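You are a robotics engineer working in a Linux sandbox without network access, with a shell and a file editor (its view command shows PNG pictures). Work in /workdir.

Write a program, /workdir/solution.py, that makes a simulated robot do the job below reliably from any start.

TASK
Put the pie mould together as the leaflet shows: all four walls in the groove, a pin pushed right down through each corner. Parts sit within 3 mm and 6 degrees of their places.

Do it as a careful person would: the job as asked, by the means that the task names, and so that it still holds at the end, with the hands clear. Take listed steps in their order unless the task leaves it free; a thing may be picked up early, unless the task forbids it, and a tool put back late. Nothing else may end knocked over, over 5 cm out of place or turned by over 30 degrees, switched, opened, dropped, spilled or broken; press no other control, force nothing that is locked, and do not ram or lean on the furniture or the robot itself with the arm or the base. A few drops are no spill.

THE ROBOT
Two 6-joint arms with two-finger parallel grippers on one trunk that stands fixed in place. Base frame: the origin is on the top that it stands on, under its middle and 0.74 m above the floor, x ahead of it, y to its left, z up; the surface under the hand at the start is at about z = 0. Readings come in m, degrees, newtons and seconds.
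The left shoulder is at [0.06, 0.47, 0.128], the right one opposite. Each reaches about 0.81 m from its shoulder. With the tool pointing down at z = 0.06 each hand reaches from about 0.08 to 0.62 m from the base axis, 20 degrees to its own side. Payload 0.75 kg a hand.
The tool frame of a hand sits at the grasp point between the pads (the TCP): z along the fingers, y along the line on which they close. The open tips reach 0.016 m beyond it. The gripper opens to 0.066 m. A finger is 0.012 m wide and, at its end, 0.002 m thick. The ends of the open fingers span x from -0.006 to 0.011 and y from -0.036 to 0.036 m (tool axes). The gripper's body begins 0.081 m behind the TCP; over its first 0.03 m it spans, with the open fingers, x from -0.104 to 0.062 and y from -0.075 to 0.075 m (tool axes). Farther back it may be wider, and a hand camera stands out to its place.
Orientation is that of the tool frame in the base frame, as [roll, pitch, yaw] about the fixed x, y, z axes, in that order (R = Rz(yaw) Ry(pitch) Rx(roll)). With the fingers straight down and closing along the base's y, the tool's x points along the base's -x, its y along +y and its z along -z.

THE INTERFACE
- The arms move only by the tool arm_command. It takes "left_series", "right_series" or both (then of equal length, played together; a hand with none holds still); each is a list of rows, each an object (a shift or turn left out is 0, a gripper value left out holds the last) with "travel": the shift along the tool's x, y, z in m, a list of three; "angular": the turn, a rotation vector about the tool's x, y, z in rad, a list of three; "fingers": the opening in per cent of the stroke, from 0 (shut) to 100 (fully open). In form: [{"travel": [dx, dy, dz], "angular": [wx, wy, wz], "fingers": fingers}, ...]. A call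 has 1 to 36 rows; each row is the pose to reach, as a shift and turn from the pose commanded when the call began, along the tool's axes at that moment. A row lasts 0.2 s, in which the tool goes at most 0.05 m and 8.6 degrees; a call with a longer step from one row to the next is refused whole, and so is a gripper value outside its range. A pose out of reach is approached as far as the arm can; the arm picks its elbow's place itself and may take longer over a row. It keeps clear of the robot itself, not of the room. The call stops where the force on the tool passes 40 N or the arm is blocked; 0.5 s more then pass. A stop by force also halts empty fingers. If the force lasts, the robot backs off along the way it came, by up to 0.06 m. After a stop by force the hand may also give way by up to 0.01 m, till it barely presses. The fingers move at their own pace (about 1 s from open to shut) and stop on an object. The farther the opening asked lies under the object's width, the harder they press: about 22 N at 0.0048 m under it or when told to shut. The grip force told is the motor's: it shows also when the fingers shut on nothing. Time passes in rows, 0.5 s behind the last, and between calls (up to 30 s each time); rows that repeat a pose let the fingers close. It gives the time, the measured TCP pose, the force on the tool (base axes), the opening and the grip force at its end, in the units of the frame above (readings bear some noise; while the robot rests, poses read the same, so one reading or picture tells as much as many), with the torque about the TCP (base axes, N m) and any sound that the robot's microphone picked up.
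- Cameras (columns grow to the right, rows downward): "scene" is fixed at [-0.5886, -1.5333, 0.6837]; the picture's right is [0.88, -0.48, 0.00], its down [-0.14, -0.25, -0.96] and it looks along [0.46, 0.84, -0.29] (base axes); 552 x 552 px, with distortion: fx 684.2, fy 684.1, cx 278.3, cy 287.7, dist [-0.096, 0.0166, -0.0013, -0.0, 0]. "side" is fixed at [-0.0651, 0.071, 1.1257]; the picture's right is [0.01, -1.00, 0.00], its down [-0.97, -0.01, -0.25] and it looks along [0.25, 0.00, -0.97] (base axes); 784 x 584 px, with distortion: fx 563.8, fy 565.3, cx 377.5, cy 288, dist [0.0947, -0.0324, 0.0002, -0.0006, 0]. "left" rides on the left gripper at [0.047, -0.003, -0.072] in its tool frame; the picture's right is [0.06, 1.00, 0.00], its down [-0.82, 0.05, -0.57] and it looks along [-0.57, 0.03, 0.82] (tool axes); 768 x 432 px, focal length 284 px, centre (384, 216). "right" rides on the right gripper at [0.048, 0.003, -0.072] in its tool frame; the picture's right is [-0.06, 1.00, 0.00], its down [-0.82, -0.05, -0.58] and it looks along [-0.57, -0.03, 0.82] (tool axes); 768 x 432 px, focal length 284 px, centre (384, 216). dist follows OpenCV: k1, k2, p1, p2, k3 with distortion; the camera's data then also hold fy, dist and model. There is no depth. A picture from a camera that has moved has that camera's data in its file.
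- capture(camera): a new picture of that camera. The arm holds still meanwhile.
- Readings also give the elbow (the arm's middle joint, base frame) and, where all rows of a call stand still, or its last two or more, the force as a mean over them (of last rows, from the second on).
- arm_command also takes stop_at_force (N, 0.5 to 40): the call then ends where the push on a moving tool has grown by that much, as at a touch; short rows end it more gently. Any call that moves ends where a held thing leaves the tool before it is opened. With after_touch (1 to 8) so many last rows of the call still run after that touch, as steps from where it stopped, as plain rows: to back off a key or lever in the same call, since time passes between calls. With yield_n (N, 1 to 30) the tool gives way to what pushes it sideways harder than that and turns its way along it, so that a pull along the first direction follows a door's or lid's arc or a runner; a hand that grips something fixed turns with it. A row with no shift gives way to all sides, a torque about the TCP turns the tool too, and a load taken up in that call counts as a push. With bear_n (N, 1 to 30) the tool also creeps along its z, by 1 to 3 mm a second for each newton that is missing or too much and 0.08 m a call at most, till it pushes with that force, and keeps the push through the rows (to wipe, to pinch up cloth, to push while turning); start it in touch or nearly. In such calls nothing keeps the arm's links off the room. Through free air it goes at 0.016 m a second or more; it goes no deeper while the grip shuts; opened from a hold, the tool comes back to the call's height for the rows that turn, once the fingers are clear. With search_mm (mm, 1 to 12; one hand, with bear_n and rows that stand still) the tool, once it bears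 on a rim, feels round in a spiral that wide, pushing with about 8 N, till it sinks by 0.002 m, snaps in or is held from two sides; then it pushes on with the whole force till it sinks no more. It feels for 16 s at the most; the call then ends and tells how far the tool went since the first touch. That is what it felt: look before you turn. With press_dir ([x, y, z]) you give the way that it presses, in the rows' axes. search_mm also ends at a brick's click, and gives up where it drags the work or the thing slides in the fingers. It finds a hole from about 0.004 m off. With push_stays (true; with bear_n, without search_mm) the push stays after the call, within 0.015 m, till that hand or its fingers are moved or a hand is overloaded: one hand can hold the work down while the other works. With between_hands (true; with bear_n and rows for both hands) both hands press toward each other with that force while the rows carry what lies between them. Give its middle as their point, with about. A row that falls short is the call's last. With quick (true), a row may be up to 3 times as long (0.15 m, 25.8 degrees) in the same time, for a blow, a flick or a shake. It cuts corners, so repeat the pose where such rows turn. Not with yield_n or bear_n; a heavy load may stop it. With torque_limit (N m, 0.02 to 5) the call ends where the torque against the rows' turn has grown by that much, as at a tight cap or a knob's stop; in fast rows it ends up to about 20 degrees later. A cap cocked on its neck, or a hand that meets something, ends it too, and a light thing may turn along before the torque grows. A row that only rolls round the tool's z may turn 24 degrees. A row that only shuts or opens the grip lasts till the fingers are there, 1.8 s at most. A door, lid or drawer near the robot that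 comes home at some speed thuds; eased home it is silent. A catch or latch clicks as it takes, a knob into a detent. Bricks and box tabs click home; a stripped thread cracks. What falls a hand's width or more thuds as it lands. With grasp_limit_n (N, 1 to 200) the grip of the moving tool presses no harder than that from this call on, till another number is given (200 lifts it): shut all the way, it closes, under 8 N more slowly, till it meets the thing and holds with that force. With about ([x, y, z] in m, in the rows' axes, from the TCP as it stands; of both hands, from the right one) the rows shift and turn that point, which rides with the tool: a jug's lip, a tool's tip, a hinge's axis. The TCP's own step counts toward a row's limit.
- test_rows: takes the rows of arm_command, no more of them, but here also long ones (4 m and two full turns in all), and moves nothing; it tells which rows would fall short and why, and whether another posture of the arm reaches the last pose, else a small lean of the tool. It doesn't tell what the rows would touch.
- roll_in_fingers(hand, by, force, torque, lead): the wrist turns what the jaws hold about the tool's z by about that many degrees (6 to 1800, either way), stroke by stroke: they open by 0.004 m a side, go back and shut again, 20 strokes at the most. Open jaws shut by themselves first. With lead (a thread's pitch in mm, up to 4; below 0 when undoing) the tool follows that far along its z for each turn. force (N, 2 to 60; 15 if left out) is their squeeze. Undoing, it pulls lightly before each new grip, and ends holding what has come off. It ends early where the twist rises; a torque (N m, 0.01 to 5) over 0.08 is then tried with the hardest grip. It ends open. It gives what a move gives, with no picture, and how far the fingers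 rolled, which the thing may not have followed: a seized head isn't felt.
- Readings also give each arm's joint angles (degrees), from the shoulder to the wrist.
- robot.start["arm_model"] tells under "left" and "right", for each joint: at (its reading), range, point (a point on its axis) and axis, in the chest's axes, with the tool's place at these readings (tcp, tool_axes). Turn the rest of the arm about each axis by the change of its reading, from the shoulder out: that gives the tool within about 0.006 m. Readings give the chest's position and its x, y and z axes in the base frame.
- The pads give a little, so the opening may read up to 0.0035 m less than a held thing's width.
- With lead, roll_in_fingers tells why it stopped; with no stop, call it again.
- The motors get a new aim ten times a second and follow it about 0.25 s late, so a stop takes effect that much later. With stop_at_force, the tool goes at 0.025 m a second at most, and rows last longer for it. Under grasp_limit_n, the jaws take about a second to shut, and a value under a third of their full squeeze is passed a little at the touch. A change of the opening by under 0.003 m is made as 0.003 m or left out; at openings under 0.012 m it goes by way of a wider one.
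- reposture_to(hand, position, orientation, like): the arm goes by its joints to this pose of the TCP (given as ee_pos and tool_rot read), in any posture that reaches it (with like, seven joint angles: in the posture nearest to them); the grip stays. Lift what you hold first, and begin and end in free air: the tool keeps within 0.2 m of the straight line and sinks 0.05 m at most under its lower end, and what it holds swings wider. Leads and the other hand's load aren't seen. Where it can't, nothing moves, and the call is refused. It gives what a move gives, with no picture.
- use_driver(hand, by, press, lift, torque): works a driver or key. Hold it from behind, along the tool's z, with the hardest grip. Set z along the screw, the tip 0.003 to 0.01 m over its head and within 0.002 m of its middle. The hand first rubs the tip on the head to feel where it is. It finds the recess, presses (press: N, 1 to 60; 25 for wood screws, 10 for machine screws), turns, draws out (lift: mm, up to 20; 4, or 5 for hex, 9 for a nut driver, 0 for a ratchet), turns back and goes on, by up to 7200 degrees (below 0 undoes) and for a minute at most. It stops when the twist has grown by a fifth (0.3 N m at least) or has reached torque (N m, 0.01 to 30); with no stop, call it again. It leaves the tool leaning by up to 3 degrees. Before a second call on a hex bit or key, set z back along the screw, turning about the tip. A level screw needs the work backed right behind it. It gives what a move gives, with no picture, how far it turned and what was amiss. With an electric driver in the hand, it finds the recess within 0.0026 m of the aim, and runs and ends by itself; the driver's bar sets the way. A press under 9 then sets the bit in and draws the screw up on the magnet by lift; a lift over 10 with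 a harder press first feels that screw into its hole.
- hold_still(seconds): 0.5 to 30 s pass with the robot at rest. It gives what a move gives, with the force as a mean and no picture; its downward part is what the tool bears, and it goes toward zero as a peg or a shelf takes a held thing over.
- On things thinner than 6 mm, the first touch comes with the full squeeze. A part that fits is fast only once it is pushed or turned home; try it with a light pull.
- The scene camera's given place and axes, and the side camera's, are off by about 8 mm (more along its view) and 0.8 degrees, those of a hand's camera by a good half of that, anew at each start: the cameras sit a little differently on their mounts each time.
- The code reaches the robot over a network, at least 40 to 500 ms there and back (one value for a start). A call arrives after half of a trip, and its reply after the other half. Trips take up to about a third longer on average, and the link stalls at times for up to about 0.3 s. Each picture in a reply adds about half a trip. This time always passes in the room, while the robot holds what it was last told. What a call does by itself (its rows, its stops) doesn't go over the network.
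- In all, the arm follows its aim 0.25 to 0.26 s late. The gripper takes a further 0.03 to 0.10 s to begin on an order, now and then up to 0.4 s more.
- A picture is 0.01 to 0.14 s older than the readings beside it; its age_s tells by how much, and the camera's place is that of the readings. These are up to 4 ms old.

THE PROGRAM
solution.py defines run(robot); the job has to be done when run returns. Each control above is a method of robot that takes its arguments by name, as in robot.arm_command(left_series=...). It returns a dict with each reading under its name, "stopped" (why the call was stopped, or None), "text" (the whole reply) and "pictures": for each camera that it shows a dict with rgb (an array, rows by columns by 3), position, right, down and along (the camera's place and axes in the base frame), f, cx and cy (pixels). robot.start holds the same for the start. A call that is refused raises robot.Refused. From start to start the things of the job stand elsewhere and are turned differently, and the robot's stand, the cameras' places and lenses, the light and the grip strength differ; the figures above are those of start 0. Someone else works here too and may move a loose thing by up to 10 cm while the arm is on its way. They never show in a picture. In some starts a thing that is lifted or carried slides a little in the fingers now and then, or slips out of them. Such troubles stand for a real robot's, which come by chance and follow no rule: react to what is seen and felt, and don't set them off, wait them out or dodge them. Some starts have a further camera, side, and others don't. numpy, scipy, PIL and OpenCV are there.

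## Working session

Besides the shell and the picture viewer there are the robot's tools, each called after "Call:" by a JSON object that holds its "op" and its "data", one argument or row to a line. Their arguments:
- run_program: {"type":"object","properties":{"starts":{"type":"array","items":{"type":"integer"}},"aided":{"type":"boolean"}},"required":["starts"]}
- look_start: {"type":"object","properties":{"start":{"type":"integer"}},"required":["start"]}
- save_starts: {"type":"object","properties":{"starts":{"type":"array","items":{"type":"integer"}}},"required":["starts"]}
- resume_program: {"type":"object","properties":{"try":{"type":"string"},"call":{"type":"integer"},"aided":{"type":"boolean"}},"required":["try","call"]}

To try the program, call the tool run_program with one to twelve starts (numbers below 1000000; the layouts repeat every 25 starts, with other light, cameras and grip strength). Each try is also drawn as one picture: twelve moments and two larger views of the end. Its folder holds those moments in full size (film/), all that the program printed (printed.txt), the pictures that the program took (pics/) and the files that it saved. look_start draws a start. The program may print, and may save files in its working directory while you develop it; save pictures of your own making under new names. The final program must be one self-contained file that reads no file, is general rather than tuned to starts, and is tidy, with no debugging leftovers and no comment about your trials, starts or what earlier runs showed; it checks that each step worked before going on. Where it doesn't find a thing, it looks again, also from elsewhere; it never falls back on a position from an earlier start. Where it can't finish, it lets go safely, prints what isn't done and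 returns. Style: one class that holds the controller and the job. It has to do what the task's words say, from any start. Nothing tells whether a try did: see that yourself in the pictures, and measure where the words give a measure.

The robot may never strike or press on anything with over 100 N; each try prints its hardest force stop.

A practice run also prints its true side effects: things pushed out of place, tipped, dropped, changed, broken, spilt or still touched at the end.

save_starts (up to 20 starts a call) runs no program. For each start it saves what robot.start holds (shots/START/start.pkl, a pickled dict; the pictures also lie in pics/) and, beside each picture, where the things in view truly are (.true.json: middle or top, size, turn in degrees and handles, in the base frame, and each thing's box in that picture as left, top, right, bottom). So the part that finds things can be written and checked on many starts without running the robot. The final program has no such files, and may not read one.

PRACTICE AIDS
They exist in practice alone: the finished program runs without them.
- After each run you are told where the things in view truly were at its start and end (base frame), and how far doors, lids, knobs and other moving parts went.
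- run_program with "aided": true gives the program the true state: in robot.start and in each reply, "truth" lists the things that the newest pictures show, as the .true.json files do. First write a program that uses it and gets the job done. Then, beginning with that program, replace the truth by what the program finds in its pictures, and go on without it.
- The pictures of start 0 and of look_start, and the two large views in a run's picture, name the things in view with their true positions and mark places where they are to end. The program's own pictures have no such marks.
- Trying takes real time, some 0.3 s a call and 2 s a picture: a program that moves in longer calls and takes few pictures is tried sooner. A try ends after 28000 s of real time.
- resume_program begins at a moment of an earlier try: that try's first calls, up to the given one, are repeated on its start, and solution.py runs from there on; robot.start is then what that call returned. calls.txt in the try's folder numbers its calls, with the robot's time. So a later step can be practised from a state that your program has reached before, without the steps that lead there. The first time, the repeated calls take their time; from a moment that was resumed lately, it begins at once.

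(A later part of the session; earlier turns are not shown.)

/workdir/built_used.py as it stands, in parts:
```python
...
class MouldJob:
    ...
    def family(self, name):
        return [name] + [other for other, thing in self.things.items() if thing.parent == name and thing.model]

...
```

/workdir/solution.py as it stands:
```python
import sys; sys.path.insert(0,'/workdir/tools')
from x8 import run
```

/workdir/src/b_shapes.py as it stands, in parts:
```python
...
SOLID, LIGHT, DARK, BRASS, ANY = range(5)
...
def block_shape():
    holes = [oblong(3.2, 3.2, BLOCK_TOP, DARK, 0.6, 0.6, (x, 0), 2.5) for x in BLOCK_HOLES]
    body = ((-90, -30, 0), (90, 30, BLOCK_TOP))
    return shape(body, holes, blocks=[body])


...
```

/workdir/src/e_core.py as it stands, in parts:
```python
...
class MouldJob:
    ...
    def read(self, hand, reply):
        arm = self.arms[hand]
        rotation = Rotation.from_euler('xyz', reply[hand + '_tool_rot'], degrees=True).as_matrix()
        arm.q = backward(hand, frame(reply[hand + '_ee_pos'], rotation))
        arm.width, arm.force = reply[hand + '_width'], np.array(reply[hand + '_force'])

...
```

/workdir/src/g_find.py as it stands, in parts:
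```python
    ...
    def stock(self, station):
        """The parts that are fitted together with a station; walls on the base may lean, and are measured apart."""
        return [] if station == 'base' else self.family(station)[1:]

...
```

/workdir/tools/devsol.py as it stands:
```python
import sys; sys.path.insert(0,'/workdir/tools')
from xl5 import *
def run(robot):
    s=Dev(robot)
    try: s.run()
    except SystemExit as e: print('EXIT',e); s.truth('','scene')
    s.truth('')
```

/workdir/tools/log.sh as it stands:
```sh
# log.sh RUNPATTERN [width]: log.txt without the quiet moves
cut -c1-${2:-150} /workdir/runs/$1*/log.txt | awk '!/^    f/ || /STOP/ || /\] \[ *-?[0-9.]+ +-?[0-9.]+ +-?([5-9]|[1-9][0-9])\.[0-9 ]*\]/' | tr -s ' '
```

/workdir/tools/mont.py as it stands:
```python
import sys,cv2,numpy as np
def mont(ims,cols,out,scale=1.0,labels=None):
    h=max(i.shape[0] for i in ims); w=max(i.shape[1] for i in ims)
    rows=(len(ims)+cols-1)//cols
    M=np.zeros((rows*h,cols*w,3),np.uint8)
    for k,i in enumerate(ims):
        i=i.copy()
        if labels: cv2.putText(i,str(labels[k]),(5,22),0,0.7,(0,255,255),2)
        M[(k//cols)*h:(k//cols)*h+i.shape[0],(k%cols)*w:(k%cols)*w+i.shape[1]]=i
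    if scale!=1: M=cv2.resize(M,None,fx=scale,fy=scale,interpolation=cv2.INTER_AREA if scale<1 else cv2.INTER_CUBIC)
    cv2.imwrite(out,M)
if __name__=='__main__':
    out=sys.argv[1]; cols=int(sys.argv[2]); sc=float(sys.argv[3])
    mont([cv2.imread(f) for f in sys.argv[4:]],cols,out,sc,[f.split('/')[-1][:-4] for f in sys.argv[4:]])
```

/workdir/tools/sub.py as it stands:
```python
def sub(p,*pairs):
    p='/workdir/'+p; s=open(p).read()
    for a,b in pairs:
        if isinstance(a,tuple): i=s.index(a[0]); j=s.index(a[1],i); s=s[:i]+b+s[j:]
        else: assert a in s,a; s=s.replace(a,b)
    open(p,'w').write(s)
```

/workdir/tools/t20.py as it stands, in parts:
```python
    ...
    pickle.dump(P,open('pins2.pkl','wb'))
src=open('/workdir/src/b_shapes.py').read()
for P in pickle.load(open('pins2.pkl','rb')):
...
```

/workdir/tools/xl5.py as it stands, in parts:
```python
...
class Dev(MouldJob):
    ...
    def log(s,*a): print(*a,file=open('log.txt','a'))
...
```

Call:
{"op": "run_program", "data": {
  "starts": [62,63,64],
  "aided": true
}}

```text
start 62: the program ran to its end; ended at 536 s after 277 calls; force stops 0; side effects: pm pin is still touched; picture: runs/027_start62/film.png
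truly, at the start (base frame, m): mould base middle [0.24, 0.035, 0.007], turned 118.0 degrees; short mould wall middle [0.139, 0.231, 0.052], turned 92.0 degrees; long mould wall middle [0.064, -0.212, 0.052], turned 93.0 degrees; short mould wall middle [0.079, 0.229, 0.052], turned 92.0 degrees; long mould wall middle [0.004, -0.215, 0.052], turned 93.0 degrees; corner pin middle [0.254, 0.253, 0.058], turned 95.0 degrees; corner pin middle [0.253, 0.298, 0.058], turned 95.0 degrees; corner pin middle [0.249, 0.343, 0.058], turned 95.0 degrees; corner pin middle [0.245, 0.391, 0.058], turned 95.0 degrees; pin block middle [0.249, 0.322, 0.018], turned 95.0 degrees; narrow rack middle [0.109, 0.23, 0.015], turned 92.0 degrees; wide rack middle [0.034, -0.214, 0.015], turned 93.0 degrees
truly, at the end (base frame, m): mould base middle [0.24, 0.035, 0.007], turned 118.0 degrees; short mould wall middle [0.141, 0.231, 0.052], turned 92.0 degrees; long mould wall middle [0.063, -0.209, 0.052], turned 94.0 degrees; short mould wall middle [0.082, 0.228, 0.052], turned 92.0 degrees; long mould wall middle [0.005, -0.214, 0.052], turned 94.0 degrees; corner pin middle [0.256, 0.26, 0.058], turned 95.0 degrees; corner pin middle [0.253, 0.303, 0.058], turned 96.0 degrees; corner pin middle [0.257, 0.465, 0.259], turned -174.0 degrees; corner pin middle [0.243, 0.394, 0.058], turned 95.0 degrees; pin block middle [0.248, 0.325, 0.018], turned 95.0 degrees; narrow rack middle [0.112, 0.231, 0.015], turned 92.0 degrees
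short wall 1 0.052 0; short wall 2 0.052 2; long wall 1 0.052 0; long wall 2 0.052 2; pin 1 0.058 4; pin 2 0.058 4; pin 3 does not go back into the pin block
The mould is together.

start 63: the program ran to its end; ended at 556 s after 277 calls; force stops 0; side effects: none; picture: runs/027_start63/film.png
truly, at the start (base frame, m): mould base middle [0.189, 0.079, 0.007], turned -85.0 degrees; short mould wall middle [0.177, -0.143, 0.052], turned -90.0 degrees; long mould wall middle [0.224, 0.4, 0.052], turned -116.0 degrees; short mould wall middle [0.237, -0.143, 0.052], turned -90.0 degrees; long mould wall middle [0.278, 0.374, 0.052], turned -116.0 degrees; corner pin middle [0.037, -0.113, 0.058], turned -79.0 degrees; corner pin middle [0.042, -0.158, 0.058], turned -79.0 degrees; corner pin middle [0.051, -0.202, 0.058], turned -79.0 degrees; corner pin middle [0.059, -0.249, 0.058], turned -79.0 degrees; wide rack middle [0.251, 0.387, 0.015], turned -116.0 degrees; leaflet middle [0.391, 0.011, 0.133], turned -89.0 degrees; narrow rack middle [0.207, -0.143, 0.015], turned -90.0 degrees
truly, at the end (base frame, m): mould base middle [0.189, 0.079, 0.007], turned -85.0 degrees; short mould wall middle [0.178, -0.141, 0.052], turned -91.0 degrees; long mould wall middle [0.223, 0.402, 0.052], turned -116.0 degrees; short mould wall middle [0.238, -0.143, 0.052], turned -91.0 degrees; long mould wall middle [0.276, 0.374, 0.052], turned -116.0 degrees; corner pin middle [0.038, -0.124, 0.058], turned -80.0 degrees; corner pin middle [0.047, -0.168, 0.058], turned -80.0 degrees; corner pin middle [0.054, -0.212, 0.058], turned -81.0 degrees; corner pin middle [0.061, -0.256, 0.058], turned -80.0 degrees; wide rack middle [0.25, 0.388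, 0.015], turned -116.0 degrees; narrow rack middle [0.208, -0.141, 0.015], turned -91.0 degrees
short wall 1 0.052 0; short wall 2 0.052 0; long wall 1 0.052 0; long wall 2 0.052 0; pin 1 0.058 5; pin 2 0.058 4; pin 3 0.058 2; pin 4 0.058 4; The mould is together.

start 64: the program ran to its end; ended at 265 s after 118 calls; force stops 0; side effects: pm side is still touched; picture: runs/027_start64/film.png
truly, at the start (base frame, m): mould base middle [0.151, 0.016, 0.007], turned 104.0 degrees; short mould wall middle [-0.004, 0.257, 0.052], turned 91.0 degrees; long mould wall middle [0.111, -0.226, 0.052], turned 91.0 degrees; short mould wall middle [-0.064, 0.255, 0.052], turned 91.0 degrees; long mould wall middle [0.051, -0.227, 0.052], turned 91.0 degrees; corner pin middle [0.115, 0.182, 0.058], turned 77.0 degrees; corner pin middle [0.128, 0.225, 0.058], turned 77.0 degrees; corner pin middle [0.138, 0.269, 0.058], turned 77.0 degrees; corner pin middle [0.149, 0.315, 0.058], turned 77.0 degrees; pin block middle [0.132, 0.248, 0.018], turned 77.0 degrees; wide rack middle [0.081, -0.226, 0.015], turned 91.0 degrees; narrow rack middle [-0.034, 0.256, 0.015], turned 91.0 degrees
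truly, at the end (base frame, m): mould base middle [0.151, 0.016, 0.007], turned 104.0 degrees; short mould wall middle [-0.005, 0.256, 0.052], turned 91.0 degrees; long mould wall middle [0.325, -0.468, 0.267], turned 1.0 degrees; short mould wall middle [-0.067, 0.255, 0.052], turned 91.0 degrees; long mould wall middle [0.172, -0.191, 0.009], turned 94.0 degrees; corner pin middle [0.115, 0.182, 0.058], turned 77.0 degrees; corner pin middle [0.128, 0.225, 0.058], turned 77.0 degrees; corner pin middle [0.138, 0.269, 0.058], turned 77.0 degrees; corner pin middle [0.149, 0.315, 0.058], turned 77.0 degrees; pin block middle [0.132, 0.248, 0.018], turned 77.0 degrees; wide rack middle [0.08, -0.226, 0.015], turned 91.0 degrees
short wall 1 0.052 0; short wall 2 0.052 2; long wall 1 has slipped out of the fingers
the wide rack is not where it was
The mould is together.
```

```bash
cd /workdir; cut -c1-130 runs/027_start64/log.txt | tr -s ' ' | awk '/>> fetch.*long wall 1/{p=1} p' | grep -v search | head -50; echo; sh tools/log.sh 027_start62 130 | awk '/>> fetch.*pin 3/{p=1} p' | grep -v search | head -50
```

```text
>> fetch right long wall 1
 f r 23 err [ 2.7 2.7 2.7 0.8 -1.8 0. ] [0. 1.7 0.7] 0.034 z 0.171 e 130 
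 o22 r wide rack m 0.68 n 400 |x| 1.0 d [-1.5 0.4 1.5 -0.2 0.3 -0.2] 
 o22 r long wall 1 m 0.74 n 170 |x| 0.1 d [-0. 0. 0. 0. -0. -0.] 
 f r 9 err [ 1.5 0.4 -0.2 -0.1 -0.1 -0.2] [-0.8 -0.3 0.9] 0.034 z 0.120 e 138 
 o23 r wide rack m 0.62 n 381 |x| 0.7 d [ 0.3 -0.7 0.5 -0.2 0.1 -0. ] 
 o23 r long wall 1 m 0.66 n 173 |x| 0.2 d [-0. 0. 0. 0. -0. -0.] 
 f r 7 err [ 0.8 -0.2 -0. 0. 0.1 -0.3] [0.3 0.2 1.3] 0.034 z 0.087 e 142 
 o24 r wide rack m 0.60 n 376 |x| 0.7 d [-0.9 -0.2 0.2 -0.1 0. -0.1] 
 o24 r long wall 1 m 0.63 n 172 |x| 0.3 d [-0. 0. 0.1 0. 0. -0. ] 
 f r 3 err [-1.2 -0.2 -0.9 -0.1 -0. 0.4] [0.5 0.6 1.4] 0.034 z 0.086 e 142 
 f r 3 err [ 0.8 0. -0.3 -0. -0.1 -0. ] [-0.1 -1.3 1.1] 0.034 z 0.086 e 142 
 f r 3 err [-0.3 -1.1 -0.1 -0.2 0.1 -0. ] [ 0.1 -0.1 0.7] 0.034 z 0.086 e 142 
 f r 3 err [-0.2 -0.6 -0.1 -0.1 0. -0. ] [0. 0.3 0.2] 0.034 z 0.086 e 142 
 trim [-0.1 -0.4 0.5 -0.4 0.2 -0. ]
 grip r (0, 6) 0.0025 [-0.7 -0.2 1.7]
 f r 14 err [-0.4 -0.7 -1. 0. 0.1 0.2] [ 0.5 0.7 -3.2] 0.0025 z 0.140 e 135 
 o25 r long wall 1 m 0.66 n 156 |x| 0.2 d [-0. 0.1 0.3 0.2 0.2 -0.2] 
 f r 6 err [-0.8 -0.6 -0.7 0.1 -0. 0.3] [-0.1 -0.3 -2.7] 0.0025 z 0.189 e 127 
 f r 22 err [-2. 3.1 -2.6 2. 0.7 0.6] [-2.1 1.3 -2.8] 0.0025 z 0.298 e 101 
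>> put_back right
!! SETBACK long wall 1 has slipped out of the fingers
truth [('mould', [0.151, 0.016, 0.007], 104.0, 0), ('short', [-0.005, 0.256, 0.052], 91.0, 2), ('long ', [0.109, -0.226, 0.052], 
 grip r (0.02,) 0.02 [-0.1 -0.5 -0.5]
>> fetch right long wall 2
 f r 6 err [-0.5 -0.9 -0.8 -0.3 0.3 -1.2] [-0.5 0.4 0.7] 0.034 z 0.169 e 129 
 o26 r wide rack m 0.47 n 378 |x| 0.6 d [ 0.7 0.6 0.3 -0.2 0. 0.1] 
 o26 r long wall 2 m 0.73 n 171 |x| 0.2 d [ 0.1 0. 0.1 0. -0. -0. ] 
 f r 9 err [ 1.3 0.7 -0.5 0.3 -0.1 -0. ] [0.1 0. 0.8] 0.034 z 0.119 e 137 
 o27 r wide rack m 0.42 n 371 |x| 0.2 d [-0.1 0.1 0. 0.1 0. -0. ] 
 o27 r long wall 2 m 0.64 n 173 |x| 0.4 d [ 0. 0. 0.1 0. -0. -0. ] 
 f r 7 err [ 0.6 0.3 -0.5 -0.3 -0.1 0.3] [-0.4 0. 1. ] 0.034 z 0.086 e 141 
 o28 r wide rack m 0.43 n 359 |x| 0.2 d [-0.4 -0. -0. 0. 0.1 0. ] 
 o28 r long wall 2 m 0.65 n 173 |x| 0.5 d [-0. 0. 0.1 0. 0. 0. ] 
 f r 3 err [-0.4 -1.4 -0.7 -0.2 0. -0.1] [ 0.4 -0.2 -0.2] 0.034 z 0.086 e 141 
 f r 3 err [-0.2 -0.1 -0.3 -0.1 0. -0.1] [ 1. 0.8 -0.2] 0.034 z 0.085 e 141 
 trim [-0.1 0. 0.2 -0.5 -0.1 -0.1]
 grip r (0, 6) 0.0025 [ 0.4 0.2 -0.4]
 f r 13 err [-1.4 -0.1 0.3 0.3 0.2 0.1] [-0.6 -0.1 -2.5] 0.0025 z 0.141 e 133 
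 o29 r long wall 2 m 0.66 n 156 |x| 0.3 d [-0.5 0. 0.4 0.1 0.2 -0.2] 
 f r 6 err [-0.8 -1.8 -0.4 0.1 -0. 0.2] [ 0.4 1. -1.9] 0.0025 z 0.190 e 125 
 f r 19 err [ 0.6 3.3 2.8 0.7 -0.6 0.7] [-2.5 0.4 -2. ] 0.0025 z 0.304 e 100 
>> put_back right
 f r 19 err [-1.8 -4.1 -2.2 -0.5 0. -0.3] [-0.4 2.1 -0.8] 0.0025 z 0.197 e 124 
 o30 r wide rack m 0.43 n 230 |x| 2.5 d [ 0.3 -0.2 0. -1.6 -0. -0. ] 
 o30 r long wall 2 m 0.62 n 151 |x| 0.2 d [-0.2 -0. 0. 0. 0.2 -0. ] 
 f r 8 err [ 0.2 0.2 0.2 -0.2 0.2 0.1] [ 0.6 -0.1 -0.2] 0.0025 z 0.155 e 131 
 o31 r wide rack m 0.29 n 172 |x| 1.0 d [-0.4 -1.4 -0.5 -0. 0.1 0.1] BAD
 o31 r wide rack m 0.29 n 172 |x| 1.0 d [-0.4 -1.4 -0.5 -0. 0.1 0.1] 
 o31 r long wall 2 m 0.62 n 155 |x| 0.2 d [-0. 0.1 0. 0. 0. 0. ] 

>> fetch left pin 3
 o54 l pin block m 0.48 n 363 |x| 2.3 d [ 0.2 3.3 0.8 1.6 -0.1 -0. ] 
 o54 l pin 3 m 0.65 n 55 |x| 0.7 d [-0.1 -0.6 -0.1 -0.3 -0. 0.6] 
 o55 l pin block m 0.45 n 376 |x| 1.4 d [ 0.6 2.4 0.2 0.3 -0.1 0.2] 
 o55 l pin 3 m 0.61 n 66 |x| 1.0 d [-0.1 -0.1 -0. -0.2 0.2 -0.6] 
 o56 l pin block m 0.44 n 376 |x| 1.5 d [ 1.3 2.1 -0. 0.4 0. 0. ] 
 o56 l pin 3 m 0.53 n 74 |x| 0.6 d [-0.1 0.1 -0.1 0. 0.1 0.2] 
 trim [ 0.3 -0.3 1.1 -0. 0. -0. ]
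 grip l (0, 6) 0.0027 [-1. -0.1 2.8]
 o57 l pin 3 m 0.65 n 71 |x| 0.5 d [ 0.3 -0.2 -0.6 0. -0.6 0.1] 
>> put_back left
 o58 l pin block m 0.61 n 182 |x| 2.1 d [ 4. 2.3 1.2 1.1 0. -0. ] 
 o58 l pin 3 m 0.63 n 73 |x| 0.7 d [-0.3 0.1 -1.4 0. -0.7 0.2] 
 o59 l pin block m 0.61 n 192 |x| 1.8 d [ 1.8 2.2 -1. 0.5 -0.6 0.6] 
 o59 l pin 3 m 0.65 n 75 |x| 0.8 d [-0.2 -0. -0.8 -0. -0.2 0.3] 
 o60 l pin block m 0.54 n 234 |x| 1.1 d [ 1. 1.6 0. 0.2 -0. 0.1] 
 o60 l pin 3 m 0.63 n 73 |x| 0.4 d [ 0.9 0.1 -0.3 0. -0.8 0.2] 
 trim [-0.2 0.6 -0.6 0.8 0.5 0.1]
 f l 8 err [ 4.8 -0.4 4.8 -0.1 -0.6 -0. ] [-1.5 1.1 16. ] 0.0029 z 0.135 e 130 
 f l 10 err [11.9 -7.6 14.6 -1.5 -2.3 0.2] [-1.5 0.9 30.8] 0.0035 z 0.130 e 131 
 o61 l pin block m 0.58 n 151 |x| 1.1 d [ 0.6 0.9 0.7 0. 0.2 -0.4] 
 o61 l pin 3 m 0.15 n 62 |x| 0.7 d [-0. -0.1 -0.4 0.2 -0. 0.3] BAD
 o62 l pin block m 0.68 n 166 |x| 1.8 d [-2.3 -1. 1.3 0.5 0.5 -0.4] 
 o62 l pin 3 m 0.65 n 77 |x| 1.5 d [ 8.2 0.2 4.2 0.2 -5.2 0.2] 
 o63 l pin block m 0.56 n 214 |x| 1.3 d [ 1.4 2. -0.4 0.3 -0.5 0.5] 
 o63 l pin 3 m 0.65 n 88 |x| 0.6 d [-0.1 -0.1 -0.3 -0. -0.1 0.3] 
 o64 l pin block m 0.51 n 228 |x| 1.0 d [ 0.9 1.2 -0. 0.2 -0.1 0.4] 
 o64 l pin 3 m 0.59 n 83 |x| 0.3 d [-0.2 -0. -0.3 -0. -0.1 -0. ] 
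 trim [-0.2 -0.6 -1.3 0.3 0.7 0.1]
 f l 8 err [ 5.7 -1.6 4.5 -0.7 -0.9 0.4] [-1.3 1. 16.2] 0.003 z 0.130 e 133 
 f l 10 err [ 12.7 -14.8 18. -2.7 -2.8 0.1] [-1.9 -0.9 34. ] 0.0036 z 0.129 e 133 
 o65 l pin block m 0.60 n 144 |x| 0.8 d [ 1.4 0.8 0.3 0.2 -0.2 -0.1] 
 o65 l pin 3 m 0.07 n 82 |x| 0.8 d [ 0.1 -0.1 -0.4 0.2 -0. 0.2] BAD
 o66 l pin block m 0.65 n 176 |x| 1.7 d [-2.8 -1.4 1.2 0.3 0.5 -0.5] 
 o66 l pin 3 m 0.60 n 78 |x| 0.6 d [ 4.7 -0.3 0.7 -0.2 -2.6 -0. ] 
 o67 l pin block m 0.67 n 170 |x| 1.3 d [-0.2 1.7 0.4 0.2 0.5 0.2] 
 o67 l pin 3 m 0.60 n 82 |x| 0.7 d [ 0.2 -0.1 0. -0. -0.1 -0.2] 
 o68 l pin block m 0.53 n 209 |x| 1.6 d [ 1.5 1.4 -0.4 0.2 -0.7 0.3] 
 o68 l pin 3 m 0.58 n 81 |x| 0.5 d [ 0. -0.1 -0.1 -0. 0. -0. ] 
 trim [-0.4 0.3 1.2 -0.6 0.3 0.1]
 f l 9 err [ 3.8 -2.2 4.9 -0.6 -0.9 -0. ] [-1.3 -1.1 12. ] 0.0029 z 0.129 e 134 
 f l 10 err [ 12.4 -12.6 16.8 -2.4 -2.9 0.1] [-1. -3.8 27.5] 0.0036 z 0.126 e 134 
 o69 l pin block m 0.58 n 149 |x| 0.7 d [ 1.2 0.8 0. 0.1 -0.2 -0.2] 
 o69 l pin 3 m 0.06 n 88 |x| 0.3 d [-0. 0.3 0.4 0.2 0. 0. ] BAD
 o70 l pin block m 0.70 n 171 |x| 1.9 d [-2.4 -1.5 1.5 0.4 0.5 -0.4] 
 o70 l pin 3 m 0.55 n 85 |x| 1.5 d [11. -0.5 1.9 -0.4 -5.6 -0.1] 
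 o71 l pin block m 0.68 n 150 |x| 0.9 d [ 0.5 1.3 -0.1 0. 0. 0.4] 
 o71 l pin 3 m 0.55 n 85 |x| 0.7 d [ 0.4 -0.1 0.1 -0. -0.1 -0.2] 
 o72 l pin block m 0.60 n 188 |x| 1.0 d [ 1.4 1. -0.1 0.1 -0.3 0.3] 
 o72 l pin 3 m 0.69 n 87 |x| 1.1 d [ 7.4 -0. 0.2 -0.1 -4.3 0. ] 
```

```bash
cd /workdir; cat > tools/crop.py <<'E'
import sys,cv2,glob
from mont import mont
# crop.py RUN x0 y0 x1 y1 cols scale n...   (coordinates of the 2x overlays)
run=glob.glob(f'/workdir/runs/{sys.argv[1]}*')[0]; x0,y0,x1,y1,cols=map(int,sys.argv[2:7]); ns=sys.argv[8:]
mont([cv2.imread(f'{run}/o{int(n):03d}.jpg')[y0:y1,x0:x1] for n in ns],cols,'/workdir/view/a.png',float(sys.argv[7]),ns)
E
python tools/crop.py 027_start62 520 0 1020 520 3 0.85 54 56 58 60 61 64
```

```text
(no output)
```

View /workdir/view/a.png

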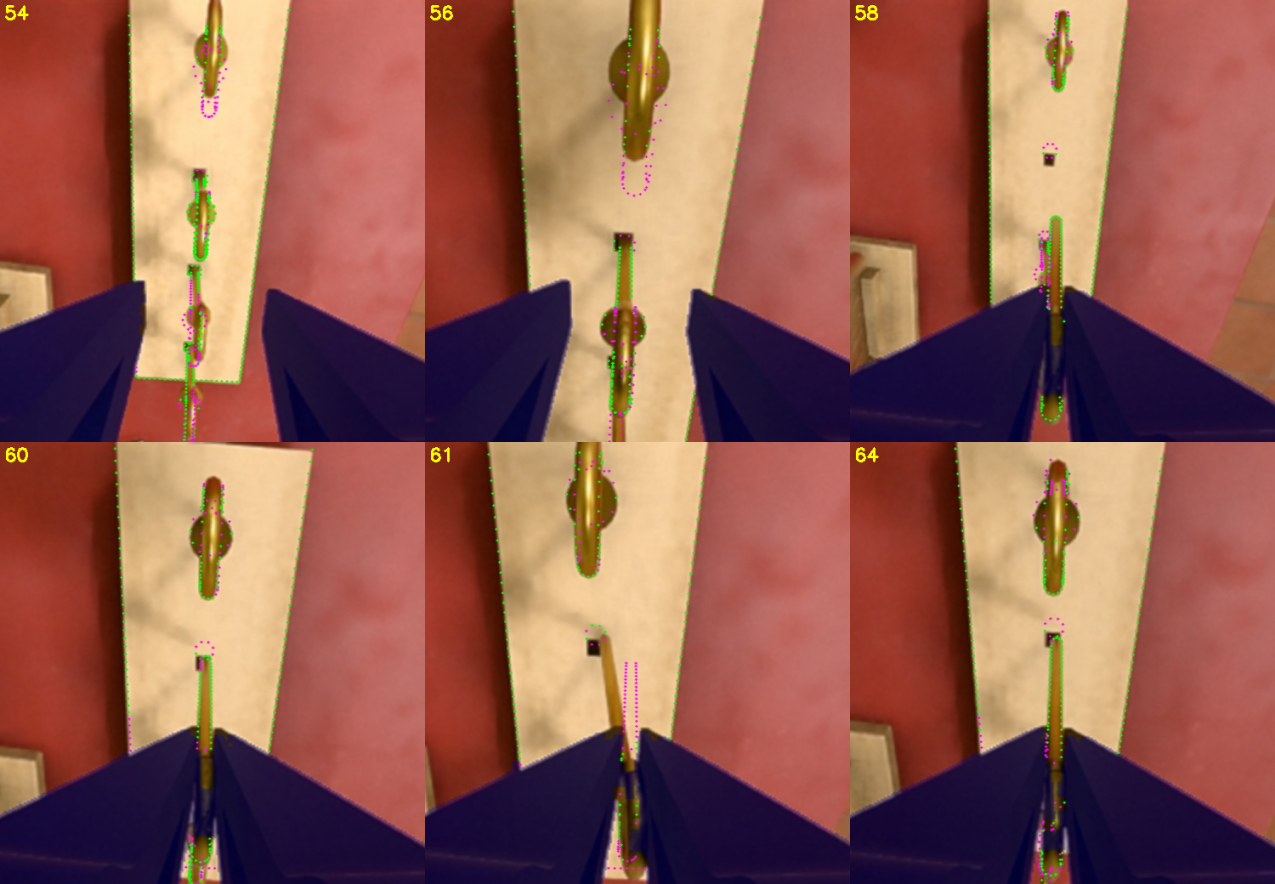

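```bash
cd /workdir; python - <<'E'
import sys; sys.path.insert(0,'tools')
from sub import sub
sub('src/g_find.py',('''"""The parts that are fitted together with a station; walls on the base may lean, and are measured apart."""
        return [] if station == 'base' else self.family(station)[1:]''','''"""The walls that are fitted together with a rack; parts in other stations may lean, and are measured apart."""
        return self.family(station)[1:] if station.endswith('rack') else []'''))
sub('src/b_shapes.py',("BLOCK_TOP, DARK, 0.6, 0.6,","BLOCK_TOP, DARK, 1.5, 0.6,"))
E
cp tools/devsol.py solution.py; python -c "import solution"
cat > tools/summ.py <<'E'
import sys,glob,re
# one line per run: counts of steps, setbacks with their step
for d in sorted(glob.glob(f'/workdir/runs/{sys.argv[1]}*'),key=lambda d:int(d.split('start')[1])):
    L=open(d+'/log.txt').read().split('\n'); step=''; ev=[]
    for l in L:
        if l.startswith('>>'): step=l[3:]
        if l.startswith('!!'): ev.append(f'[{step}: {l[11:]}]')
    c=lambda k:sum(l.startswith('>> '+k) for l in L)
    print(d.split('start')[1],'slide',c('slide_base'),'str',c('straighten'),'back',c('put_back'),'BAD',sum('BAD' in l for l in L),*ev[:6])
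E
```

```text
(no output)
```

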